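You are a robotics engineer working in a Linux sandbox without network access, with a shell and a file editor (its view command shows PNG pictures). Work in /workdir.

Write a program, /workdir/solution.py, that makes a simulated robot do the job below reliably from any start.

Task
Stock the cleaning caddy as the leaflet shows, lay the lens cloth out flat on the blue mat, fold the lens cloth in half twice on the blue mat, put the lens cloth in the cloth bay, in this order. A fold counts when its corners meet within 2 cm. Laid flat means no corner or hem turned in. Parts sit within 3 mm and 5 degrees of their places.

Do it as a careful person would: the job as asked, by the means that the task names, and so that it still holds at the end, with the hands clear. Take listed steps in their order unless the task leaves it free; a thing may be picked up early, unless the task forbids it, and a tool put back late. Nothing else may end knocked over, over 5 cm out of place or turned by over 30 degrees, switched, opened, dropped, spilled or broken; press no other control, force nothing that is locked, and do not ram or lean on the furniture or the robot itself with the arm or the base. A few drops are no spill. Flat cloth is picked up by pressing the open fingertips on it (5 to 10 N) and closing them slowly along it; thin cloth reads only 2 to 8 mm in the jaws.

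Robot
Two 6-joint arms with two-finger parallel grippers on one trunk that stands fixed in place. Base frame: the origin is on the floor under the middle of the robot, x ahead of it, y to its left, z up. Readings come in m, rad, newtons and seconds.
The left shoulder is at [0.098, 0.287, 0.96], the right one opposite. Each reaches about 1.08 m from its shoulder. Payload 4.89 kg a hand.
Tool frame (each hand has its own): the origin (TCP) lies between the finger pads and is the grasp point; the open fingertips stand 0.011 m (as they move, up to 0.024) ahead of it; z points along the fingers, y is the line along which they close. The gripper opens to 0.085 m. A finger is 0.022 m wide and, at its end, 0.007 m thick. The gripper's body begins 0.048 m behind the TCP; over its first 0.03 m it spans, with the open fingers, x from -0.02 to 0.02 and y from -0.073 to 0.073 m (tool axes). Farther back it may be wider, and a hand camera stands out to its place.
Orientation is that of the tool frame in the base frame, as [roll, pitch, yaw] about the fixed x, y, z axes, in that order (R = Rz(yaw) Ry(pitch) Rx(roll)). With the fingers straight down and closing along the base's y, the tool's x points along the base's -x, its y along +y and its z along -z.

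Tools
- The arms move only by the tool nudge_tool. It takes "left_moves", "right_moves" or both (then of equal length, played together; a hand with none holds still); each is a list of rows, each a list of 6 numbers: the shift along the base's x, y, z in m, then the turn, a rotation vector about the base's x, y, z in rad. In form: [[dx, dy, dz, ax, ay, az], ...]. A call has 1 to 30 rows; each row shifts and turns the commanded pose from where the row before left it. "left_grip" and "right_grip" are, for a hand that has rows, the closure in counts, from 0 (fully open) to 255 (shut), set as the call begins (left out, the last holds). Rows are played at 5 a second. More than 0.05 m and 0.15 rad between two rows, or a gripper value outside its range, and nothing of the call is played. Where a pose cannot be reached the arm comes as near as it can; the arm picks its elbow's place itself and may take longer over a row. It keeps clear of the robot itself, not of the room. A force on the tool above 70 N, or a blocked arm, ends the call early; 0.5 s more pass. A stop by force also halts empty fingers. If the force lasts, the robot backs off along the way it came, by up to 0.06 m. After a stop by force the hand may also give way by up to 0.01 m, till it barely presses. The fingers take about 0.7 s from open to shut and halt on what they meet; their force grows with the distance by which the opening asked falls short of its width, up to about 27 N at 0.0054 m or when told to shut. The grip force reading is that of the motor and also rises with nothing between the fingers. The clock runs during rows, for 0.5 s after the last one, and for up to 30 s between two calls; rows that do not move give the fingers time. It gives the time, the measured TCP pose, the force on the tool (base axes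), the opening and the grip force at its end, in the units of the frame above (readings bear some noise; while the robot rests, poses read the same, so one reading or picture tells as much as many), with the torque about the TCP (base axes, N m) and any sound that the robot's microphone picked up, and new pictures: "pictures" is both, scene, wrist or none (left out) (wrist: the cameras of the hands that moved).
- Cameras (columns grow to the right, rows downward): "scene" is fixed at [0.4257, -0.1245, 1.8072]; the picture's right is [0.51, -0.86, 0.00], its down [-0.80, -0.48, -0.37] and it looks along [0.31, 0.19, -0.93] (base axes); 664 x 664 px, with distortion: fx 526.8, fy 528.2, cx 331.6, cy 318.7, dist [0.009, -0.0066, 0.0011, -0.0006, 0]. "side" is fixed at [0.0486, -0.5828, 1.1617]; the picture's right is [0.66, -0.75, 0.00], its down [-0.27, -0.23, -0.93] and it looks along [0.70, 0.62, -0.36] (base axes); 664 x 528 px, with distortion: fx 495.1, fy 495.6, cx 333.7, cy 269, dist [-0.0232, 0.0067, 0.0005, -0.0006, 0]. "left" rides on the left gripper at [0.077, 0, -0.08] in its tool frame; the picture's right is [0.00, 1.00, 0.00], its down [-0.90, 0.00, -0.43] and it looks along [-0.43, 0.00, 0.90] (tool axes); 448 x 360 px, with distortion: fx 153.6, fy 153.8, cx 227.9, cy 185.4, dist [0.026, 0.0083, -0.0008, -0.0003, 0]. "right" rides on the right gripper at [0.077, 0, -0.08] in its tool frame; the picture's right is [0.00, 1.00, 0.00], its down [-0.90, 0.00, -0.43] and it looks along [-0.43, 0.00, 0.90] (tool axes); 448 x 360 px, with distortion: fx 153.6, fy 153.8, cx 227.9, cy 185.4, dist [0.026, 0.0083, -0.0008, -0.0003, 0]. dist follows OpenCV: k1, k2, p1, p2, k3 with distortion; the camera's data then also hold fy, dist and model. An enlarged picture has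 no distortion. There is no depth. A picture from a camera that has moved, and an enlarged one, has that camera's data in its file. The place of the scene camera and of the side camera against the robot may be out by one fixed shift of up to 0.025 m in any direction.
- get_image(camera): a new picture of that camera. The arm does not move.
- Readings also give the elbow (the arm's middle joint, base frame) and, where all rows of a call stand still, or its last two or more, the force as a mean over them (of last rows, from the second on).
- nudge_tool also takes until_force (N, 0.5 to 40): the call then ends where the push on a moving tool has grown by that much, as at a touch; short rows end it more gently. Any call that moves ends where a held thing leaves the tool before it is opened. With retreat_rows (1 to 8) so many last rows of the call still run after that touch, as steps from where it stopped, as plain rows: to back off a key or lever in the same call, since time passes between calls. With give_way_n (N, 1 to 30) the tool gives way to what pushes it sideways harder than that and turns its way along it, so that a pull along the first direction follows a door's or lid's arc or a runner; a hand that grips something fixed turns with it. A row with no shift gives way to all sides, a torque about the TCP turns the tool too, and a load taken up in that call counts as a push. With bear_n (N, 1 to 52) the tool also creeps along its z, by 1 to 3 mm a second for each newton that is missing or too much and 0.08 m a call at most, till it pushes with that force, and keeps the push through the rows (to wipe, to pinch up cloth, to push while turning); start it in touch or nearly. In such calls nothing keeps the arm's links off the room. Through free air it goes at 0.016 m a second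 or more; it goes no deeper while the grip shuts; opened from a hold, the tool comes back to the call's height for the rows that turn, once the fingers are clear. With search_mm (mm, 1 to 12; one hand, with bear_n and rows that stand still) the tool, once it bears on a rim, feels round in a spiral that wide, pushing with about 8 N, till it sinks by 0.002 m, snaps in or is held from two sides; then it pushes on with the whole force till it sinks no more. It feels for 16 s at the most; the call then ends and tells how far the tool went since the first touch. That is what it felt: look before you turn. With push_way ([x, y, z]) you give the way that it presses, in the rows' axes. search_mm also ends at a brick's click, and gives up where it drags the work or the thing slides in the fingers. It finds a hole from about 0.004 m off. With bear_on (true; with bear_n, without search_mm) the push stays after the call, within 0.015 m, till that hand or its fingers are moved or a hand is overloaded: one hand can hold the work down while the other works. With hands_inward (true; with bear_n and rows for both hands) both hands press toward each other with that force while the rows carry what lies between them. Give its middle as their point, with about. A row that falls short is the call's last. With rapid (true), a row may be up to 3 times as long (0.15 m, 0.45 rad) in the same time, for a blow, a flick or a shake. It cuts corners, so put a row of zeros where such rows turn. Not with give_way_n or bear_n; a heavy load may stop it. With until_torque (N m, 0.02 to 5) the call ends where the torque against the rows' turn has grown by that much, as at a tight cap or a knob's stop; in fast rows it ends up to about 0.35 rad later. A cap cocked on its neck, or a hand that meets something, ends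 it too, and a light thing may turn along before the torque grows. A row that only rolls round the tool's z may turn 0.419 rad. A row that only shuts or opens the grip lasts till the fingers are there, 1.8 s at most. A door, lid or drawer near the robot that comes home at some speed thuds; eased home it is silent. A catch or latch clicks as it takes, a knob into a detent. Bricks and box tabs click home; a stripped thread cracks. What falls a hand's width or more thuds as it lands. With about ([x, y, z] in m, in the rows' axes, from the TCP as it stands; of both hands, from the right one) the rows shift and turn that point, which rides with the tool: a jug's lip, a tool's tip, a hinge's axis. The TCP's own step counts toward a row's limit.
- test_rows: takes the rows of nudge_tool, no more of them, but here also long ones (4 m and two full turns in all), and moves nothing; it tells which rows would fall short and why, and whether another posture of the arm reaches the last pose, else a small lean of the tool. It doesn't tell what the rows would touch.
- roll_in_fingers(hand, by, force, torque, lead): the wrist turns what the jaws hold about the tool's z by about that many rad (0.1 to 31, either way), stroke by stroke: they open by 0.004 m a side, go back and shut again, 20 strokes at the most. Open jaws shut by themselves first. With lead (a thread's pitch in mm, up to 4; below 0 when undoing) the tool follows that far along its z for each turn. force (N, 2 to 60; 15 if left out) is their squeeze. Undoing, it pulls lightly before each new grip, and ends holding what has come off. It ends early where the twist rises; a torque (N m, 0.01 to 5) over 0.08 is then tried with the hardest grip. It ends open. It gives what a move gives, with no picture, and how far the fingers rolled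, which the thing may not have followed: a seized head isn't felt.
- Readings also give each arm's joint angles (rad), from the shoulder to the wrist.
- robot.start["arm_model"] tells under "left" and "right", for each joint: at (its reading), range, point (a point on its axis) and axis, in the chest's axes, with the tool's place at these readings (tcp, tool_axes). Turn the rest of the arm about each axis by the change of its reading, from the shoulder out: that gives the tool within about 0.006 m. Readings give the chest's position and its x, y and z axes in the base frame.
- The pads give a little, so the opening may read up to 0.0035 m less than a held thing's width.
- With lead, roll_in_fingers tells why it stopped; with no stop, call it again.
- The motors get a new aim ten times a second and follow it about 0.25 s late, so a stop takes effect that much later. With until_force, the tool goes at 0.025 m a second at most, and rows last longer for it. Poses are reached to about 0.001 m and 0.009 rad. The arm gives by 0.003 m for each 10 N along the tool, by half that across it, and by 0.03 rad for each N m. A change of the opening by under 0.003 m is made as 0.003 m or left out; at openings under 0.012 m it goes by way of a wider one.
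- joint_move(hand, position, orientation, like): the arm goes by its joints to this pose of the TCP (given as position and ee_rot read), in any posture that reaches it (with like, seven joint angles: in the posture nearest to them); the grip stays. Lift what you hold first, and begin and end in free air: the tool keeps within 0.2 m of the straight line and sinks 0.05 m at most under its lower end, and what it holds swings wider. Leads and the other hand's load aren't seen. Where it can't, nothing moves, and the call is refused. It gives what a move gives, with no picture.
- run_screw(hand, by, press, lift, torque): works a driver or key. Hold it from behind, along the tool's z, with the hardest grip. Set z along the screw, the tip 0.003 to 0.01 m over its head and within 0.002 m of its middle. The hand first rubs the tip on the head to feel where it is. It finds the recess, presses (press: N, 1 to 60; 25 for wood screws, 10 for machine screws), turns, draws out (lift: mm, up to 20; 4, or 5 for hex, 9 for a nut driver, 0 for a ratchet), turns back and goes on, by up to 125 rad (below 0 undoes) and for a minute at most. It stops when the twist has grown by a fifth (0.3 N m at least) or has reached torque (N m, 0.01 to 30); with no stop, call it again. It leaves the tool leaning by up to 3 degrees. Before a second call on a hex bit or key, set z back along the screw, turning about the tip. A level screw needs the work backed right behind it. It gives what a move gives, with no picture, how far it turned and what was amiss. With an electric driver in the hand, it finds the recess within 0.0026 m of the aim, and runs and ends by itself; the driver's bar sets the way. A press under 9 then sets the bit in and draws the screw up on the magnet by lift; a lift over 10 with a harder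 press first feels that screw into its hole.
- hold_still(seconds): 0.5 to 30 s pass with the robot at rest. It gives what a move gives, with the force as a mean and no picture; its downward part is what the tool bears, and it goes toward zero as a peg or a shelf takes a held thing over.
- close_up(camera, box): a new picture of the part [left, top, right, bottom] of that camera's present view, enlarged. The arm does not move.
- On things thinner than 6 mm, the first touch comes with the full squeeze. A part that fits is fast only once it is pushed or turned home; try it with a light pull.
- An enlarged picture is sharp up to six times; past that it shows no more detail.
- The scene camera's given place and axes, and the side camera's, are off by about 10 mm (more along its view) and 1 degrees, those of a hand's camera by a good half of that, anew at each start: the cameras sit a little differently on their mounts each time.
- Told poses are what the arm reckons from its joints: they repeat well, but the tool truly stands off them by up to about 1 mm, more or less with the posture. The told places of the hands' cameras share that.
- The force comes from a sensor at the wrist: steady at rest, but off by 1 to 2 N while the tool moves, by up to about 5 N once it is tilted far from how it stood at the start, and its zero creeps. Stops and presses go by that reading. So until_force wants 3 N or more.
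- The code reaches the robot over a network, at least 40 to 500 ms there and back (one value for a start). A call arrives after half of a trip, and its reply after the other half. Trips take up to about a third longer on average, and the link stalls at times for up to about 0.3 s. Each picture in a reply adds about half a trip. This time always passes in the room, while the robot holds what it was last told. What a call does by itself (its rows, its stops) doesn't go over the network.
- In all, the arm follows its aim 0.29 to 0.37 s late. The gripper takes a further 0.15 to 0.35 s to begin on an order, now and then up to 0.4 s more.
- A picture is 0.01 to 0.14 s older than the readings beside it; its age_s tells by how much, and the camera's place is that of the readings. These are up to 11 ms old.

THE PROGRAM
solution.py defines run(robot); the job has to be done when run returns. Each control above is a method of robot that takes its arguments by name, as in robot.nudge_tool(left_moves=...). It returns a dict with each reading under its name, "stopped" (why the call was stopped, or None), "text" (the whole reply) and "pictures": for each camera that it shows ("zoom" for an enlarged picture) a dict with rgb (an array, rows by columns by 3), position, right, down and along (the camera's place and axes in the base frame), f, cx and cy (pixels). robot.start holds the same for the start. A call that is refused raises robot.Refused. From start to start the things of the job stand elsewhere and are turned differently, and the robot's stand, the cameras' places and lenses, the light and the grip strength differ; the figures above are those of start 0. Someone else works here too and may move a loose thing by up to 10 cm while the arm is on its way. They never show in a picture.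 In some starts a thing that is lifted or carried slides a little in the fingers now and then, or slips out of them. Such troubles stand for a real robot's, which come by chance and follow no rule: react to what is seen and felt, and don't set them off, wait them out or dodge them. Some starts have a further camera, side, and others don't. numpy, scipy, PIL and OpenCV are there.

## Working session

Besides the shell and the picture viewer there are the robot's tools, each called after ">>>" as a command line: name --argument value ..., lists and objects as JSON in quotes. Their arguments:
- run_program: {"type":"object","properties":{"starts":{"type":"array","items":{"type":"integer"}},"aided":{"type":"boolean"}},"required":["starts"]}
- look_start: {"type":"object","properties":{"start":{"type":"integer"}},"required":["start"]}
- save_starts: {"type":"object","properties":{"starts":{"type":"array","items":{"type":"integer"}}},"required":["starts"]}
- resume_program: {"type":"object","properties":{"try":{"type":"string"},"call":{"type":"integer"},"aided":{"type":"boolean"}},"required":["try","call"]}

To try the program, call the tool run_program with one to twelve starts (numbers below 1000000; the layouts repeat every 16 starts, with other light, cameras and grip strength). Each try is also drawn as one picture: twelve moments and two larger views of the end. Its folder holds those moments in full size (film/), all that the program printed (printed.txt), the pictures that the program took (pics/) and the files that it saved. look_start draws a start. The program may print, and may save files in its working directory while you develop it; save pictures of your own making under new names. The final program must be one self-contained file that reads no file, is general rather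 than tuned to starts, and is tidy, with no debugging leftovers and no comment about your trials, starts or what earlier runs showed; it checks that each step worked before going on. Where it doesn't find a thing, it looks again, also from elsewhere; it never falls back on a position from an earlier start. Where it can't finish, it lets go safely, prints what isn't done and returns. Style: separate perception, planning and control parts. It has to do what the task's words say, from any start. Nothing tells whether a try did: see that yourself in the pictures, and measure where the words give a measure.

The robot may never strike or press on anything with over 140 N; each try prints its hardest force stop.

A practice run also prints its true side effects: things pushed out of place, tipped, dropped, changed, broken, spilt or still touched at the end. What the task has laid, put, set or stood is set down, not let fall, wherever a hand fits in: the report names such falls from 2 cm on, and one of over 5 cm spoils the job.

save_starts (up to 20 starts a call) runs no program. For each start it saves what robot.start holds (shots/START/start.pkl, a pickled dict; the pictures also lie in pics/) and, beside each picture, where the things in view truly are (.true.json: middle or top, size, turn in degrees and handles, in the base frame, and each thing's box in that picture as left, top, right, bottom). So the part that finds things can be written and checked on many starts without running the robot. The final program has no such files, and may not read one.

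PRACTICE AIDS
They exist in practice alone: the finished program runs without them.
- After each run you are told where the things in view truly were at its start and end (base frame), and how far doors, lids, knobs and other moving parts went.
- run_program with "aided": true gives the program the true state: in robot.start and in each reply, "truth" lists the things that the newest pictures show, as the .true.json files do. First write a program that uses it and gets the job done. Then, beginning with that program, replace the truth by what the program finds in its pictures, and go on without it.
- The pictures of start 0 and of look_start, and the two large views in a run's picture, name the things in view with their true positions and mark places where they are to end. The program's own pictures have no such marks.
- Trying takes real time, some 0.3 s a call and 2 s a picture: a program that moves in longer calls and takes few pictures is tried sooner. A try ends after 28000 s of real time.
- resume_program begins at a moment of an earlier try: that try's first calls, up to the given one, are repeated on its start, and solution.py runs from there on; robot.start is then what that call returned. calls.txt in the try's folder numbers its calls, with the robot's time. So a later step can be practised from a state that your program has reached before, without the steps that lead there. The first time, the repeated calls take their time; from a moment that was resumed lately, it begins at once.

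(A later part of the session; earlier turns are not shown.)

```bash
cd /workdir && ls && wc -l src/*.py && cat build.sh && cat src/u_cloth.py
```

```text
build.sh
dev
fake.py
gaps.py
lib.py
log.txt
m.py
mg.py
mt.py
mw.py
pics
queue.txt
runs
shots
solution.py
src
src_c11
src_c12
src_c13
start0
v
    15 src/a_head.py
    70 src/b_things.py
    68 src/c_geom.py
   207 src/d_view.py
    69 src/e_mat.py
   249 src/f_parts.py
    68 src/g_caddy.py
   182 src/h_cloth.py
   136 src/m_arm.py
   239 src/n_stock.py
   134 src/o_cloth.py
   111 src/s_control.py
   364 src/t_stock.py
   509 src/u_cloth.py
  2421 total
#!/bin/bash
# build.sh [extra dev files]: concatenates src and the extras
cd /workdir; cat src/*.py > lib.py; cat lib.py "$@" > solution.py

# ---------------------------------------------------------------- the job: handling the cloth

def look_at_cloth(bench, layers=1):
    """The cloth as the scene camera shows it; if it does not, as a hand's camera does."""
    body, z = bench.body, bench.mat[3] + layers * CLOTH_THICKNESS
    for _ in range(2):
        rough = find_cloth(body.view("scene"), z)
        cloth = rough and find_cloth(body.view("scene", rough.middle, 0.27), z)
        if cloth:
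            return cloth
    for hand in HANDS:
        cloth = None if holds(body, hand) else find_cloth(bench.look_down(hand, bench.point(-0.1, 0.3 * SIDE[hand])), z)
        if cloth and bench.on_bench(cloth.middle):
            return cloth
    raise Trouble("the lens cloth was not found")


def survey_cloth(bench, layers=1):
    bench.body.park()
    cloth = look_at_cloth(bench, layers); shot(bench,cloth)
    return cloth


def sight_corners(bench, hand, point, radius):
    """The cloth's corners round a point, from two looks of a hand's camera."""
    body, views = bench.body, []
    point, height = at(point, bench.height + 0.01), 0.13 + 0.9 * radius
    for side in (1, -1):
        aside = side * SIDE[hand] * 0.25 * height * heading(arm_bearing(hand, point) + np.pi / 2)
        body.move({hand: [lookout(hand, point - aside, height)]}, {hand: 0.04}, rest=1)
        views.append(body.view(hand, point, radius))
    corners=find_corners(views, point[2]); cors(corners,views); return corners


def holds(body, hand):
    return 0.0007 < body.opening(hand) < 0.015


def both_hold(body):
    return all(holds(body, hand) for hand in HANDS)


def come_over(body, poses, opening, height=0.025):
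    """Bring the open hands to a height over their poses; gives the reason if they did not get there."""
    if any(stretch(hand, pose) > 0.98 or norm(pose.lean) > 1.15 for hand, pose in poses.items()):
        return "out of reach"
    return (body.travel({hand: tips_at(hand, pose.tip + UP * 0.09, pose.yaw, pose.lean) for hand, pose in poses.items()},
                        dict.fromkeys(poses, opening))
            or body.move({hand: [pose.raised(height)] for hand, pose in poses.items()}, rest=1))


def pinch(body, poses, opening, force=7):
    """Press the open fingertips on the cloth and close them along it."""
    body.move({hand: [pose.raised(0.004 - tip_setback(opening))] for hand, pose in poses.items()},
              dict.fromkeys(poses, opening), step=0.02, until_force=10)
    body.stay(poses, 5, bear_n=force, push_way=DOWN)
    body.stay(poses, 2, dict.fromkeys(poses, 0.0), bear_n=force, push_way=DOWN)
    return lift_pinch(body, poses)


def lift_pinch(body, hands):
    """Raise the shut hands a little; unless each has cloth, they let go again."""
    body.shift(dict.fromkeys(hands, UP * 0.02), 2)
    plog(body,hands)
    if all(body.opening(hand) > 0.0012 for hand in hands):
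        return True
    let_go(body, hands)
    return False


def pinch_span(body, cloth, span, opening):
    """Pinch the cloth with both hands, if it still lies where it was seen."""
    poses = {hand: on_fingertips(pose) for hand, pose in span.poses(level=True).items()}
    log('span',span.middle,'%.2f %.3f'%(span.angle,span.width),workable(poses),[p.lean[:2] for p in poses.values()])
    return (workable(poses) and not come_over(body, poses, opening) and cloth.unmoved(body.view("left"), span.tip("left"))
            and pinch(body, poses, opening))


def pinch_tip(bench, hand, tip, inward, depth, opening):
    """Pinch a tip of the cloth with the jaws across it, that far inside it; gives it as a corner, or None."""
    corner = Corner(at(tip, bench.floor(tip) + CLOTH_THICKNESS), bearing(inward), np.pi / 2, 0.0, 1, np.zeros(3))
    poses = {hand: corner_grip(hand, corner, depth)}
    return corner if not come_over(bench.body, poses, opening, 0.035) and pinch(bench.body, poses, opening, 9) else None


def take_corner(bench, hand, corner, deeper=0.0):
    """Close the jaws across a corner, a little lower each time, so that they catch the top layer alone."""
    body = bench.body
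    depth, first, least = PAR['corner'][hand]
    pose = corner_grip(hand, corner, depth + deeper)
    if come_over(body, {hand: pose}, 0.04):
        return False
    room = 2 * pose.tip[2] - on_fingertips(pose).tip[2] - bench.floor(corner.point)
    for drop in np.arange(first, min(first + 0.008, room), 0.0012):
        body.move({hand: [pose.raised(-drop)]}, {hand: 0.04}, step=0.015, rest=1)
        body.jaws({hand: 0.02})
        body.jaws({hand: 0.0})
        log('   squeeze',hand,'%.4f'%drop,body.tip(hand),body.opening(hand))
        if body.opening(hand) > least:
            return lift_pinch(body, [hand])
        body.jaws({hand: 0.04})
    body.move({hand: [pose.raised(0.01)]}, {hand: 0.03})
    return pinch(body, {hand: corner_grip(hand, corner, 0.024).raised(CLOTH_THICKNESS - room)}, 0.03)


def span_now(body):
    span = Span.between(*map(body.tip, HANDS))
    return replace(span, twists=np.array([body.pose(hand).yaw - span.angle for hand in HANDS]))


def follow(body, stops, step=0.03):
    """Take the cloth through some spans; tells whether both hands still have it."""
    poses = [span.poses() for span in spans_along(stops, step)]
    stopped = body.move({hand: [both[hand] for both in poses] for hand in HANDS}, step=1.2 * step)
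    if stopped: log('follow',stopped[:60])
    return not stopped and both_hold(body)


def draw_taut(body, span, most):
    """Part the hands till the cloth pulls at them; gives the span a little short of that."""
    count = int(min(30, (most - span.width) / 0.003))
    if count > 0:
        body.shift({hand: span.outward(hand) * 0.0015 * count for hand in HANDS}, count, until_force=4)
    log('taut %.3f'%span_now(body).width,[body.opening(h) for h in HANDS]); cl('hang')
    return replace(span, width=span_now(body).width - 0.005)


def hang(body, span, middle, angle):
    """Lift the pinched cloth till it hangs free and bring it over a place; gives the span there, or None."""
    now = span_now(body)
    span = replace(span, middle=now.middle, angle=now.angle, width=now.width + 0.003)
    lifted = replace(span, tilt=0.0).at_height(middle[2])
    top = replace(lifted, middle=middle, angle=angle)
    if not follow(body, [span, lifted, top]):
        return None
    body.stay(HANDS, 3)
    return top


def lower(body, span, height):
    """Bring the fingertips to a height over the span."""
    body.move({hand: [on_fingertips(pose).raised(height)] for hand, pose in span.poses().items()}, step=0.01, rest=1)


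def lay_down(body, top, end, direction, length, height, drag=0.0):
    """From where the cloth hangs, draw it over the mat to the span's end place."""
    way = [replace(end.shifted(shift), tilt=share * end.tilt) for shift, share in trail(direction, length, height, drag)]
    if not both_hold(body) or not follow(body, [top, *way[:-1]]):
        return False
    lower(body, end, height)
    return True


def drop_hem(body, opening, sweep=np.zeros(3)):
    """Open both hands, moving on by `sweep` so that the inner fingers do not push the hem back, and rise straight."""
    body.shift(dict.fromkeys(HANDS, sweep), 3, dict.fromkeys(HANDS, opening))
    body.shift(dict.fromkeys(HANDS, UP * 0.04), 3)


def let_go(body, hands, away=np.zeros(3), opening=0.035):
    body.stay(hands, 2, dict.fromkeys(hands, opening))
    poses = {hand: body.pose(hand) for hand in hands}
    body.move({hand: [pose.shifted(away * 0.015 - pose.axes[:, 2] * 0.03), tips_at(hand, pose.tip + UP * 0.09, pose.yaw, pose.lean)]
               for hand, pose in poses.items()}, step=0.025)


def trail_out(bench, hand):
    """Let the cloth hang from one hand and draw it out over the mat to the left, still holding it."""
    body, end = bench.body, bench.point(-0.07, 0.25 + 0.05 * SIDE[hand])
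    body.park([other for other in HANDS if other != hand])
    now, yaw = body.pose(hand), -SIDE[hand] * np.pi / 2
    room = min(1.0, (caddy_gap(bench.caddy.pose, end[None]) - 0.14) / 0.43)
    way = [tips_at(hand, end + shift * [1, room, 1], yaw, leaning(SIDE[hand] * LEFT, 0.8 * share)) for shift, share in trail(LEFT, 0.41, 0.02)]
    body.move({hand: [tips_at(hand, at(now.tip, way[0].tip[2]), now.yaw), way[0]]}, step=0.035, rest=4)
    body.move({hand: way[1:]}, step=0.03)


def put_cloth_down(bench):
    """Lay whatever still hangs from the hands on the mat, and let go."""
    body = bench.body
    if both_hold(body):
        span = span_now(body)
        low = replace(span, middle=bench.point(-0.05, 0.1, 0.025), angle=np.pi / 2)
        follow(body, [span, span.shifted(UP * 0.05), replace(low, middle=at(low.middle, span.middle[2] + 0.05)), low])
    held = [hand for hand in HANDS if holds(body, hand)]
    if len(held) == 1:
        trail_out(bench, *held)
    if held:
        let_go(body, held)


# ---------------------------------------------------------------- the job: laying the cloth flat

def take_first_corner(bench, point, radius, rank):
    """The left hand takes the corner round a point that ranks highest; gives it, or None."""
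    rough = max(sight_corners(bench, "left", point, radius), key=rank, default=None)
    close = rough and [corner for corner in sight_corners(bench, "left", rough.point, 0.05) if norm(corner.point - rough.point) < 0.015]
    if not close:
        return None
    corner = replace(rough, point=at(close[0].point, (close[0].point[2] + rough.point[2]) / 2), inward=close[0].inward)
    return corner if take_corner(bench, "left", corner) else None


def turn_back(body, corner):
    """Draw the flap that the left hand holds back over its fold, which bares the next corner."""
    now = body.pose("left")
    start, way = at(now.tip, corner.point[2]), corner.unfolded
    body.move({"left": [tips_at("left", start + way * share + UP * height, now.yaw, leaning(way, lean))
                        for share, height, lean in ((0.4, 0.06, 0.35), (0.8, 0.04, 0.7), (1.15, 0.012, 0.9))]}, step=0.02)


def take_next_corner(bench, cloth, deeper):
    """The right hand takes the corner that the flap in the left hand has bared; gives it, or None."""
    held = bench.body.tip("left")

    def best(corners):
        corners = [corner for corner in corners if abs(norm(corner.point - held) - 0.22) < 0.035 and corner.notch >= 0.45]
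        return max(corners, key=lambda corner: min(corner.notch, 1) - corner.angle - 10 * abs(norm(corner.point - held) - 0.22), default=None)

    cors([cloth.corner(index) for index in cloth.tips],None)
    rough = best(map(cloth.corner, cloth.tips))
    corner = rough and (best(sight_corners(bench, "right", rough.point, 0.07)) or best(sight_corners(bench, "right", rough.point, 0.1)))
    return corner if corner and take_corner(bench, "right", corner, deeper) else None


def lay_by_corners(bench, turns):
    """Lift the cloth by the two corners in the hands, turning each so far, and lay it on the mat from the near edge on."""
    body, span = bench.body, span_now(bench.body)
    yaws = np.array([body.pose(hand).yaw for hand in HANDS]) + turns
    top = Span(bench.point(-0.12, 0, CLOTH + 0.033), np.pi / 2, min(span.width + 0.03, 0.25), yaws - np.pi / 2)
    if follow(body, [span, replace(span.shifted(UP * 0.08), width=min(span.width, top.width)), top]):
        top = draw_taut(body, top, 0.294)
        if lay_down(body, top, replace(top, middle=bench.point(0.128, 0, CLOTH_THICKNESS)), AHEAD, 0.29, 0.004):
            let_go(body, HANDS, AHEAD)


def open_by_flap(bench, cloth):
    """Open a heap that has a corner turned over on its top: by that corner and the one that it hides."""
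    body = bench.body
    first = take_first_corner(bench, cloth.middle, 0.19, lambda corner: min(corner.notch, 1) + 50 * corner.point[2])
    if first and first.turned and norm(first.unfolded) < 0.2:
        turn_back(body, first)
        for deeper in (0.0, 0.005):
            second = holds(body, "left") and take_next_corner(bench, look_at_cloth(bench), deeper)
            if second and both_hold(body):
                return lay_by_corners(bench, [corner_turn("left", first), corner_turn("right", second)])
            body.park(["right"])


def far_tip(cloth, point):
    """The tip of the cloth that lies farthest from a point, and the way from it into the cloth."""
    index = norm(cloth.outline - point).argmax()
    return cloth.at(index), unit(unit(cloth.at(index - 15) - cloth.at(index)) + unit(cloth.at(index + 15) - cloth.at(index)))


def take_diagonal(bench, cloth):
    """Take two opposite corners of any heap. What hangs lowest from a hand is a corner; from a corner, the opposite one."""
    body = bench.body
    tip, inward = far_tip(cloth, bench.point(0.25, -0.35))
    for _ in range(3):
        if not pinch_tip(bench, "left", tip, inward, 0.028, 0.045):
            return False
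        trail_out(bench, "left")
        cloth = look_at_cloth(bench); shot(bench,cloth)
        tip, inward = far_tip(cloth, body.tip("left"))
        log('tail',tip,norm(tip - body.tip("left")))
        if not holds(body, "left"):
            return False
        if norm(tip - body.tip("left")) > 0.36:
            return bool(pinch_tip(bench, "right", tip, inward, 0.034, 0.05))
        let_go(body, ["left"], LEFT)
    return False


def open_by_diagonal(bench, cloth):
    """Open any heap: lay it as a triangle, keep one end of the long side and take the upper layer's tip."""
    body = bench.body
    if not take_diagonal(bench, cloth):
        return
    span = span_now(body)
    end = replace(span, middle=bench.point(-0.16, 0.03, CLOTH_THICKNESS), angle=np.pi / 2, width=min(span.width, 0.365))
    top = end.shifted(UP * 0.25 + AHEAD * 0.21)
    if not follow(body, [span, span.shifted(UP * 0.1), top]) or not lay_down(body, top, end, -AHEAD, 0.2, 0.008):
        return
    let_go(body, ["right"], -LEFT)
    body.park(["right"])
    cloth = look_at_cloth(bench, 2); shot(bench,cloth)
    apex, _ = far_tip(cloth, end.middle - AHEAD)
    corner = holds(body, "left") and pinch_tip(bench, "right", apex, -AHEAD, PAR['apex'], 0.035)
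    if corner and both_hold(body):
        lay_by_corners(bench, [-np.pi / 4, corner_turn("right", corner)])


def lay_again(bench, cloth, directions):
    """Take a cloth that lies nearly flat by the hem on one of some sides and lay it anew, from the far edge on."""
    body, span = bench.body, hem_span(cloth, directions)
    top = pinch_span(body, cloth, span, 0.045) and hang(body, span, bench.point(0.15, 0, 0.3), np.pi / 2)
    if top and lay_down(body, top, replace(top, middle=bench.point(-0.13, 0, CLOTH_THICKNESS)), -AHEAD, 0.266, PAR['ha'], 0.03):
        drop_hem(body, 0.05, -AHEAD * PAR['sweepa'])


def on_mat(bench, cloth):
    return abs(local(cloth.outline, bench.mat)[:, :2]).max() < MAT / 2 + 0.002


def lay_flat(bench, fresh):
    """Lay the cloth flat on the mat; `fresh` if it has not been handled yet."""
    hems = (-AHEAD, LEFT, -LEFT)
    for _ in range(12):
        cloth = survey_cloth(bench)
        if cloth.flat and on_mat(bench, cloth) and not PAR.get('again'):
            return cloth
        if cloth.spread > 0.7:
            lay_again(bench, cloth, hems[1:] if PAR.pop('again',0) else hems)
            hems = (LEFT, -LEFT)
        else:
            (open_by_flap if fresh else open_by_diagonal)(bench, cloth)
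            hems = (-AHEAD, LEFT, -LEFT)
        fresh = False
        put_cloth_down(bench)
    raise Trouble("the lens cloth does not lie flat")


# ---------------------------------------------------------------- the job: folding the cloth and putting it away

def sight_hem(bench, guess):
    """The ends of the hem that trails behind the hands, each from its hand's camera, as a span; `guess` is one."""
    ends = []
    for hand in HANDS:
        cloth = find_cloth(bench.body.view(hand, guess.tip(hand), 0.09), guess.middle[2])
        end = cloth and cloth.corner_near(guess.tip(hand), -guess.ahead, guess.outward(hand))
        ends.append(end if cloth and norm(end - guess.tip(hand)) < 0.06 else guess.tip(hand))
        T=own(); j=norm(T-ends[-1]).argmin(); log('   seen',hand,'ABCD'[j],'landed',np.round((T[j]-guess.tip(hand))*1000),'err',np.round((ends[-1]-T[j])*1000))
    return Span.between(*ends)


def lay_lower_half(bench, top, start):
    """Draw the hanging cloth's lower half out from a place; gives the hands' span and the hem that trails, or None."""
    way = [replace(top, middle=start + top.ahead * ahead + UP * up) for ahead, up in PAR['way1']]
    if not follow(bench.body, [span_now(bench.body), *way], 0.025):
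        return None
    bench.body.stay(HANDS, 1)
    return way[-1], sight_hem(bench, replace(top, middle=start - top.ahead * 0.022 - UP * CLOTH_THICKNESS, width=top.width + 0.024))


def fold_once(bench, cloth):
    """Hang the cloth by its near hem, lay its lower half on the mat and bring the hem back over it.

    That way the pinched hem is not turned over. The strip ends with its crease to the left and its near end a
    little over the bench's edge. The weave makes the cloth trail to one side, and the corner on the other side
    of the pinched hem stand out farther.
    """
    body, span = bench.body, Span.between(*cloth.ends(-AHEAD)).inset(0.012, 0.0115)
    place = bench.point(bench.edge + PAR['x1'], np.clip(-bench.mat[1], -0.1, 0.1) - 0.055, 2 * CLOTH_THICKNESS)
    start = place + AHEAD * 0.0065
    top = pinch_span(body, cloth, span, 0.045) and hang(body, span, start - LEFT * 0.08 + UP * 0.296, np.pi + bench.mat[2])
    for _ in range(3):
        laid = top and lay_lower_half(bench, top, start)
        if not laid:
            return
        span, hem = laid
        drift, miss = (hem.middle - start) @ AHEAD, (hem.middle - place) @ AHEAD
        log('   seen drift %.4f miss %.4f'%(drift,miss))
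        if abs(miss) < 0.0055:
            break
        start = start - AHEAD * miss
    end = hem.inset(0.012, PAR['reach1'][::1 if drift < 0 else -1]).at_height(start[2])
    end = replace(end, twists=top.twists, width=top.width + np.clip(end.width - top.width, -0.005, 0.004))
    if follow(body, [span, *arch(span, end, ((0.4, 0.085), (0.86, 0.02+PAR['h1'])))], 0.025):
        lower(body, end, PAR['h1'])
        drop_hem(body, PAR['rel1'], -end.ahead * PAR['sweep1'])


def take_overhang(bench, cloth, span):
    """Take both layers by their faces where they stand over the bench's edge, with a finger from below."""
    body, opening = bench.body, 0.04
    finger = opening / 2 * (span.ahead * np.cos(span.tilt) - UP * np.sin(span.tilt))
    level = span.shifted(finger + span.ahead * PAR['dx2'])
    under = level.shifted(-UP * 0.018)
    before = under.shifted(-span.ahead * 0.045).poses()
    if come_over(body, before, opening, 0.04) or not cloth.unmoved(body.view("left"), span.tip("left") + span.ahead * 0.07):
        return None
    if body.move({hand: [before[hand], under.poses()[hand], level.poses()[hand]] for hand in HANDS}, step=0.015, rest=1):
        return None
    log('   under',[body.force(h) for h in HANDS]); wpic(body,'right','f2o')
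    body.jaws(dict.fromkeys(HANDS, opening / 2))
    body.jaws(dict.fromkeys(HANDS, 0.0))
    return level.shifted(UP * 0.02) if lift_pinch(body, HANDS) else None


def overhangs(bench, cloth):
    return bench.edge - local(cloth.ends(-AHEAD), bench.mat)[:, 0]


def fold_again(bench, cloth):
    """Take the strip's near end, draw the strip to where its far end is in easy reach, and lay the near end over on it."""
    body, overhang, aside = bench.body, overhangs(bench, cloth), np.array(PAR['aside2'])
    log('   overhang',overhang)
    ends = [bench.point(bench.edge, y, PAR['z2']) for y in local(cloth.ends(-AHEAD), bench.mat)[:, 1]]
    span = take_overhang(bench, cloth, replace(Span.between(*ends).inset(aside, 0.0), tilt=-PAR['th2']))
    drawn = span and span.shifted(-AHEAD * np.clip(span.middle[0] - PAR['pull2'], 0.03, 0.09))
    if not span or not follow(body, [span, drawn], 0.015):
        return
    body.stay(HANDS, 1)
    far = look_at_cloth(bench, 2).ends(AHEAD)[::-1]
    T=own(); o=np.argsort(T[:,0]); log('   overhang far err',np.round((far[1]-T[o[2:]])*1000).tolist(),far[0]-far[1]); gaps('pull')
    end = Span.between(*far).at_height(bench.mat[3] + 4 * CLOTH_THICKNESS).inset(aside, -overhang - PAR['reach2'])
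    width = span.width + np.clip(end.width - span.width, -0.004, 0.003)
    end = replace(end.shifted(end.outward("right") * (end.width - width) / 2), width=width, tilt=PAR['t2'])
    top=PAR['top2']
    if follow(body, [drawn, *arch(drawn, end, ((0.12, 0.06), (0.3, 0.85*top), (0.5, top), (0.7, 0.85*top), (0.93, 0.02+PAR['h2'])))], 0.025):
        lower(body, end, PAR['h2']); plog(body,HANDS)
        drop_hem(body, PAR['rel2'], end.ahead * PAR['sweep2'])


def fold_twice(bench, fresh):
    """Lay the cloth flat and fold it; tells whether that worked. A fold that did not get going is tried again."""
    cloth = lay_flat(bench, fresh)
    for _ in range(5):
        if cloth.flat:
            fold_once(bench, cloth)
        elif cloth.folded(1) and overhangs(bench, cloth).min() > 0.003:
            fold_again(bench, cloth)
        else:
            break
        put_cloth_down(bench)
        cloth = survey_cloth(bench, 2)
    return cloth.folded(2) and on_mat(bench, cloth)


def gather_corner(bench, hand, guess, ahead):
    """Sweep all layers of a far corner of the folded cloth together between the wide open jaws."""
    body, outward = bench.body, SIDE[hand] * np.cross(UP, ahead)
    if come_over(body, {hand: sweep_grip(hand, guess, ahead)}, STROKE, 0.04):
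        return False
    cloth = find_cloth(body.view(hand, guess, 0.08), guess[2] + CLOTH_THICKNESS)
    corner = cloth and at(cloth.corner_near(guess, ahead, outward), guess[2])
    if not cloth or norm(corner - guess) > 0.03:
        return False
    log('   corner',hand,np.round((corner-guess)*1000),*(np.round((own()-corner)*1000).astype(int) if hand=='right' else []))
    pose = sweep_grip(hand, corner, ahead)
    body.move({hand: [pose.raised(0.03)]})
    return pinch(body, {hand: pose}, STROKE, 10)


def lift_folded(bench, cloth):
    """Take the folded cloth by its far corners, the loose ones last, and lift it till it hangs; gives the span, or None."""
    body = bench.body
    right, left = (at(end, bench.mat[3]) for end in cloth.ends(AHEAD))
    ahead = Span.between(left, right).ahead
    if not gather_corner(bench, "left", left, ahead):
        return None
    now = body.pose("left")
    body.move({"left": [tips_at("left", now.tip - UP * 0.008, now.yaw, leaning(LEFT, 0.45))]})
    if not gather_corner(bench, "right", right, ahead) or not both_hold(body):
        let_go(body, HANDS)
        return None
    wpic(body,'right','k1')
    span = replace(span_now(body), splay=np.array([PAR['kspl'], 0.0]))
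    top = replace(span, middle=at(span.middle - ahead * 0.11, bench.mat[3] + 0.2), tilt=-PAR['kt'])
    if not follow(body, [span, span.toward(top, 0.3), top], 0.025):
        return None
    plog(body,HANDS); gaps('hang'); log('   centre',np.array(TRUTH['lens cloth']['centre'])-top.middle,'width',top.width)
    return top


def lay_in_bay(bench, top):
    """Lower the hanging cloth's crease into the bay at its end wall and lay the cloth toward the wells."""
    body, caddy = bench.body, bench.caddy
    end = replace(top, middle=caddy.point(0, BAY_MIDDLE + PAR['end3'], CADDY_HEIGHT - BAY_FLOOR - CLOTH_THICKNESS),
                  angle=wrap(caddy.pose[2] + np.pi), tilt=0.0)
    way = [replace(end.shifted(UP * up - end.ahead * back), tilt=share * top.tilt)
           for back, up, share in ((0.11, 0.2, 1), (0.11, 0.15, 1), (0.13, 0.125, 1), (0.105, 0.095, 0.9), (0.035, 0.035, 0.3), (0.003, 0.015, 0))]
    if follow(body, [top, *way], 0.025):
        lower(body, end, PAR['h3']); plog(body,HANDS)
        log('   bay',[body.force(h) for h in HANDS],np.array(TRUTH['lens cloth']['centre'])-end.middle)
        if PAR['unpinch']:
            body.stay(['right'],3,bear_n=PAR['unpinch'],push_way=DOWN); body.stay(['right'],3,{'right':PAR['rel3']},bear_n=PAR['unpinch'],push_way=DOWN)
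        drop_hem(body, PAR['rel3'])
        log('   bay',[body.force(h) for h in HANDS])
        if PAR['pat']:
            body.view('right'); gaps('f2')
            p=end.poses()['right']; body.move({'right':[p.raised(0.04)]},{'right':0.0},rest=2); body.move({'right':[p.raised(0.004)]},until_force=4); body.shift({'right':UP*0.04},3)


def in_bay(caddy, cloth):
    beyond = abs(local(cloth.outline, caddy.pose)[:, :2] - [0, BAY_MIDDLE]) - np.array(BAY) / 2
    log('beyond',beyond.max(0))
    return beyond.max() < 0.008


def put_away(bench):
    """Draw the caddy beside the folded cloth, where both hands reach its bay, and lay the cloth in; tells whether it is in."""
    body = bench.body
    for _ in range(4):
        cloth = survey_cloth(bench, 2)
        bench.look_for_caddy()
        if not cloth.folded(2) or in_bay(bench.caddy, cloth):
            return in_bay(bench.caddy, cloth)
        goal = beside_cloth(bench.mat, cloth)
        if not bench.caddy_at(goal, 0.018):
            move_caddy(body, bench, goal, 0.018)
            cloth = survey_cloth(bench, 2)
        top = lift_folded(bench, cloth)
        if top:
            lay_in_bay(bench, top)
        put_cloth_down(bench)
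    return in_bay(bench.caddy, survey_cloth(bench, 2))
```

```bash
cd /workdir && cat src/o_cloth.py && cat src/h_cloth.py
```

```text
# ---------------------------------------------------------------- planning: hands on the cloth

@dataclass
class Span:
    """The line between the two hands' fingertips, and how the hands stand to it."""
    middle: np.ndarray
    angle: float        # of the way from the right hand to the left
    width: float
    twists: np.ndarray = field(default_factory=lambda: np.array([-np.pi, 0.0]))     # the hands' yaws, less the angle
    tilt: float = 0.0   # of both hands, toward `ahead`
    splay: np.ndarray = field(default_factory=lambda: np.zeros(2))      # the least that each hand leans outward

    @classmethod
    def between(cls, left, right):
        return cls((left + right) / 2, np.pi / 2 + wrap(bearing(left - right) - np.pi / 2), norm(left - right))

    @property
    def ahead(self):
        return heading(self.angle - np.pi / 2)

    def outward(self, hand):
        return SIDE[hand] * heading(self.angle)

    def tip(self, hand):
        return self.middle + self.outward(hand) * self.width / 2

    def shifted(self, shift):
        return replace(self, middle=self.middle + shift)

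    def at_height(self, z):
        return replace(self, middle=at(self.middle, z))

    def inset(self, aside, ahead):
        """The span with its tips moved toward each other and ahead; each is one length, or the left's and the right's."""
        tips = [self.tip(hand) - self.outward(hand) * a + self.ahead * b
                for hand, a, b in zip(HANDS, np.broadcast_to(aside, 2), np.broadcast_to(ahead, 2))]
        return replace(Span.between(*tips), twists=self.twists, tilt=self.tilt, splay=self.splay)

    def toward(self, other, share):
        return Span(*(a + share * (b - a) for a, b in zip(vars(self).values(), vars(other).values())))

    def poses(self, level=False):
        """Both hands' poses, leant apart as far as keeps the arms clear of each other."""
        for spread in np.arange(0, 0.61, 0.04):
            poses = {hand: unwound(hand, tips_at(hand, self.tip(hand), self.angle + twist,
                                                 leaning(self.outward(hand), max(spread, splay)) + leaning(self.ahead, self.tilt), level))
                     for hand, twist, splay in zip(HANDS, self.twists, self.splay)}
            if arms_apart(poses) > 0.005:
                break
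        return poses


def unwound(hand, pose):
    return replace(pose, yaw=pose.yaw - 1.01 * overwound(hand, pose))


def spans_along(stops, step=0.03):
    """Spans at small steps from each stop to the next."""
    return [a.toward(b, share) for a, b in zip(stops, stops[1:])
            for share in np.linspace(0, 1, int(max(norm(b.middle - a.middle) / step, abs(b.angle - a.angle) / 0.12)) + 2)[1:]]


def on_fingertips(pose):
    """The pose raised so far that the fingertips' lower edge, not their middle, is at its place."""
    return pose.raised(abs(pose.axes[2, :2]) @ [FINGER / 2, 0.007])


def workable(poses):
    return all(in_reach(hand, pose) for hand, pose in poses.items()) and arms_apart(poses) > -0.005


def lookout(hand, point, height):
    """The pose that has the hand's camera about that high over a point, on the far side of the fingers."""
    yaw = arm_bearing(hand, point) - SIDE[hand] * 2.6
    return unwound(hand, tips_at(hand, point + UP * (height - 0.1) + heading(yaw) * 0.077, yaw))


def corner_turn(hand, corner):
    """How far a hand has to turn a corner so that the cloth trails flat behind hands that go away from the robot."""
    short = wrap(bearing([-1, -SIDE[hand]]) - corner.inward)
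    if not corner.turned:
        return short
    flap = wrap(corner.inward + corner.side * np.pi / 4 + np.pi)
    return -2 * flap + wrap(short + 2 * flap)


def corner_grip(hand, corner, depth):
    """The pose in which the jaws close across a corner, up to a depth, with room in the wrist's range to turn it after."""
    inward, winding = heading(corner.inward), corner_turn(hand, corner)
    poses = [tips_at(hand, corner.point + inward * 0.012, usable_yaw(hand, corner.point, corner.inward + half), level=True)
             for half in (0, np.pi)]
    pose = min(poses, key=lambda pose: 9 * (not in_reach(hand, pose)) + abs(pose.yaw + SIDE[hand] * 1.2)
               + 9 * abs(overwound(hand, replace(pose, yaw=pose.yaw + winding))))
    for _ in range(3):
        edge = pose.axes[:, 0] * np.sign(pose.axes[:, 0] @ inward) * FINGER / 2
        pose = tips_at(hand, corner.point + inward * depth - edge + UP * min(edge[2], 0), pose.yaw, level=True)
    return pose


def trail(direction, length, height, drag=0.0):
    """The way that lays down what hangs by that length: shifts from its end, each with the share of the hand's last tilt."""
    return [(UP * up - direction * back, share) for back, up, share in
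            ((length + 0.02 + drag, length + 0.03, 0), (length + 0.01 + 0.8 * drag, length, 0), (length, length - 0.03, 0),
             (0.045, 0.037, 1), (0.005, height + 0.01, 1), (0, height, 1))]


def hem_span(cloth, directions):
    """Where to take a cloth that lies nearly flat: at both ends of the best hem within reach on some sides."""
    spans = []
    for direction in directions:
        side = cloth.side(direction)
        along, inward = side_axes(side)
        ends = [cloth.edge(end + way * 0.03 + inward * 0.02, -way) + way * 0.014 for end, way in ((side[0], along), (side[-1], -along))]
        span = Span.between(*(cloth.edge(end, -inward) + inward * 0.008 for end in ends))
        flaws = cloth.blunt(side[0]) + 1.0 * cloth.blunt(side[-1]) + 0.7 * abs(direction[1]) + 9 * (not workable(span.poses(level=True)))
        spans.append((span.width - 0.05 * flaws, span))
    return max(spans, key=lambda scored: scored[0])[1]


def arch(start, end, shape):
    """Spans on the way from one to another, each given as its share of the way and its height over the end."""
    return [start.toward(end, share).at_height(end.middle[2] + height) for share, height in shape]


def sweep_grip(hand, corner, ahead):
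    """The pose in which the wide open jaws stand beside both edges of a far corner, with the camera outside it."""
    inward = -unit(ahead + SIDE[hand] * np.cross(UP, ahead))
    return on_fingertips(tips_at(hand, corner + inward * PAR['kd'][hand], usable_yaw(hand, corner, bearing(inward)), level=True))


def beside_cloth(mat, cloth):
    """The caddy's pose to the right of the folded cloth, with its bay toward the robot."""
    return np.array([*placed([-0.045, local(cloth.outline, mat)[:, 1].min() - 0.155, 0], mat)[:2], mat[2] - np.pi / 2])
# ---------------------------------------------------------------- perception: the cloth

class Plan:
    """A view laid out on a level plane, a millimetre a cell; rows run along x and columns along y."""
    CELL = 0.001

    def __init__(self, view, middle, radius):
        steps = np.arange(-radius, radius, self.CELL)
        self.origin = middle - [radius, radius, 0]
        pixels = view.pixel(middle + np.stack(np.meshgrid(steps, steps, [0], indexing="ij"), axis=-1)[:, :, 0])
        self.rgb = view.sample(pixels) * view.shows(pixels)[..., None]

    def points(self, cells):
        return self.origin + self.CELL * np.column_stack([cells, np.zeros(len(cells))])


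def yellow(rgb):
    red, green, blue = np.moveaxis(cv2.GaussianBlur(rgb, (0, 0), 1.0), -1, 0)
    return ((np.minimum(red, green) - blue) / (red + green + blue + 20) > 0.15) & (green > 0.68 * red)


def evenly(outline, step):
    """A closed outline, smoothed, counter-clockwise and with its points one step apart."""
    outline = uniform_filter1d(outline, 3, axis=0, mode="wrap")
    if np.cross(outline, np.roll(outline, -1, axis=0))[:, 2].sum() < 0:
        outline = outline[::-1]
    closed = np.vstack([outline, outline[:1]])
    lengths = np.r_[0, np.cumsum(norm(np.diff(closed, axis=0)))]
    return np.column_stack([np.interp(np.arange(0, lengths[-1], step), lengths, c) for c in closed.T])


def side_axes(side):
    """The directions along a side of the cloth, counter-clockwise, and across it into the cloth."""
    along = unit(side[-len(side) // 6] - side[len(side) // 6])
    return along, np.cross(UP, along)


@dataclass
class Corner:
    """A sharp place of the cloth's outline."""
    point: np.ndarray
    inward: float       # the direction that halves it
    angle: float
    notch: float        # how sharply the outline bends in beside it, as it does where one layer lies across another
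    side: int           # 1 if the notch follows it counter-clockwise round the cloth, else -1
    unfolded: np.ndarray    # the shift that would take it back over the next edge, if that is the fold of its flap

    @property
    def turned(self):
        return self.notch > 0.6


class Cloth:
    """The cloth as it shows from above."""
    STEP = 0.002

    def __init__(self, plan, cells):
        self.outline = evenly(plan.points(cells), self.STEP)
        mask = cv2.fillPoly(np.zeros(plan.rgb.shape[:2], np.uint8), [cells[:, ::-1].astype(np.int32)], 1)
        self.middle = plan.points(np.argwhere(mask)).mean(axis=0)
        self.spread = mask.sum() * plan.CELL ** 2 / CLOTH ** 2

    def bends(self, length):
        """How far the outline turns at each point, over a length to either side; above 0 at a corner, below at a notch."""
        count = round(length / self.STEP)
        before, after = self.outline - np.roll(self.outline, count, axis=0), np.roll(self.outline, -count, axis=0) - self.outline
        return wrap(bearing(after.T) - bearing(before.T))

    def at(self, index):
        return np.take(self.outline, index, axis=0, mode="wrap")

    @cached_property
    def tips(self):
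        """The outline's sharp places, as indices."""
        bends = self.bends(0.01)
        return np.flatnonzero((bends > 0.8) & (bends == maximum_filter1d(bends, 11, mode="wrap")))

    def corner(self, index):
        bends = self.bends(0.008)
        runs = {side: 1 + ((side * (self.tips - index) - 1) % len(self.outline)).min() for side in (1, -1)}
        notches = {side: -np.take(bends, index + side * np.arange(min(runs[side], 13)), mode="wrap").min() for side in runs}
        side = max(notches, key=notches.get)
        point, end = self.at(index), index - side * min(runs[-side], 75)
        across = np.cross(UP, unit(self.at(end - side * 40) - self.at(end - side * 5)))
        before, after = (unit(self.at(index + k * 5) - self.at(index + k)) for k in (-1, 1))
        return Corner(point, bearing(before + after), np.arccos(before @ after), notches[side], side,
                      2 * across * ((self.at(end - side * 5) - point) @ across))

    @cached_property
    def corners(self):
        """The four points of the outline that span the most, as indices in the outline's order."""
        hull = np.sort(cv2.convexHull(self.outline[:, :2].astype(np.float32), returnPoints=False)[:, 0])
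        points = self.outline[hull]
        ways = points[None] - points[:, None]
        areas = np.cross(ways[:, :, None], ways[:, None])[..., 2]
        a, b = np.unravel_index(np.ptp(areas, axis=2).argmax(), ways.shape[:2])
        return np.sort(hull[[a, b, areas[a, b].argmin(), areas[a, b].argmax()]])

    @cached_property
    def sides(self):
        """The outline from each of the four corners to the next."""
        ends = [*self.corners, self.corners[0] + len(self.outline)]
        return [self.at(range(a, b + 1)) for a, b in zip(ends, ends[1:])]

    def side(self, direction):
        """The side that faces a direction."""
        return max(self.sides, key=lambda side: side.mean(axis=0) @ direction)

    def blunt(self, point):
        """Whether the outline lacks a sharp corner at a point, as it does where the corner is turned in."""
        return self.bends(0.016)[norm(self.outline - point) < 0.007].max() < 1.08

    @cached_property
    def size(self):
        """The short and the long side of the smallest rectangle round it."""
        return np.sort(cv2.minAreaRect(self.outline[:, :2].astype(np.float32))[1])

    @property
    def flat(self):
        return self.spread > 0.915 and all(norm(side[0] - side[-1]) > 0.268 and not self.blunt(side[0]) for side in self.sides)

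    def folded(self, times):
        """Whether the outline is that of the cloth folded in half so many times."""
        excess = self.size - CLOTH / np.array([2, times])
        return -0.02 < excess.min() and excess.max() < PAR['tol'] and self.spread * CLOTH ** 2 > 0.8 * self.size.prod()

    def unmoved(self, view, point):
        """Whether another view shows the cloth's edge near a point at the same place."""
        inward = np.cross(UP, unit(np.roll(self.outline, -3, axis=0) - np.roll(self.outline, 3, axis=0)))
        near, seen = norm(self.outline - point) < 0.06, yellow(view.rgb)
        inner, outer = (np.clip(view.pixel((self.outline + offset * inward)[near]), 0, view.size - 1).astype(int) for offset in (0.012, -0.015))
        log('   unmoved %.2f %.2f'%(seen[inner[:, 1], inner[:, 0]].mean(), seen[outer[:, 1], outer[:, 0]].mean()))
        return seen[inner[:, 1], inner[:, 0]].mean() - seen[outer[:, 1], outer[:, 0]].mean() > 0.25

    def edge(self, point, direction):
        """Where the way from a point along a direction last leaves the cloth."""
        offsets = self.outline - point
        aside = abs(offsets @ np.cross(UP, direction))
        return point + direction * (offsets @ direction)[aside <= max(self.STEP, aside.min())].max()

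    def corner_near(self, guess, way, outward):
        """Where the edges that face `way` and `outward` meet, at the corner nearest to a guess."""
        near = self.outline[np.argsort(norm(self.outline - guess))[:70]]
        tip = near[(near @ (way + outward)).argmax()]
        beside = self.edge(tip - way * 0.025 - outward * 0.03, outward)
        return self.edge(beside - outward * 0.02, way) + outward * 0.02

    def ends(self, direction):
        """The two corners of the side that faces a direction, counter-clockwise."""
        side = self.side(direction)
        along, inward = side_axes(side)
        return [self.corner_near(side[0], -inward, -along), self.corner_near(side[-1], -inward, along)]


def find_cloth(view, z):
    """The largest yellow patch that a view shows, taken to lie at a height, or None."""
    patches = blobs(yellow(view.rgb), 150)
    if not patches:
        return None
    points = view.on_plane(patches[0], z)
    plan = Plan(view, (points.min(axis=0) + points.max(axis=0)) / 2, min(0.3, np.ptp(points, axis=0).max() / 2 + 0.02))
    patches = blobs(yellow(plan.rgb), 1500)
    return Cloth(plan, patches[0][:, ::-1]) if patches else None


def find_corners(views, z):
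    """The corners of the cloth that show in both of two views, each at its own height."""
    seen = []
    for view in views:
        cloth = find_cloth(view, z)
        seen.append([cloth.corner(index) for index in cloth.tips if view.shows(view.pixel(cloth.at(index)), 10)] if cloth else [])
    corners = []
    for a, b in product(*seen):
        rays = np.column_stack([views[0].place - a.point, b.point - views[1].place])
        shares = np.linalg.lstsq(rays, b.point - a.point, rcond=None)[0]
        point = a.point + shares[0] * rays[:, 0]
        miss = norm(rays @ shares - b.point + a.point)
        if miss < 0.004 and abs(wrap(a.inward - b.inward)) < 0.5 and -0.02 < point[2] - z < 0.05:
            corners.append(replace(max(a, b, key=lambda corner: corner.notch), point=point,
                                   inward=a.inward + wrap(b.inward - a.inward) / 2, angle=(a.angle + b.angle) / 2))
    return corners
```

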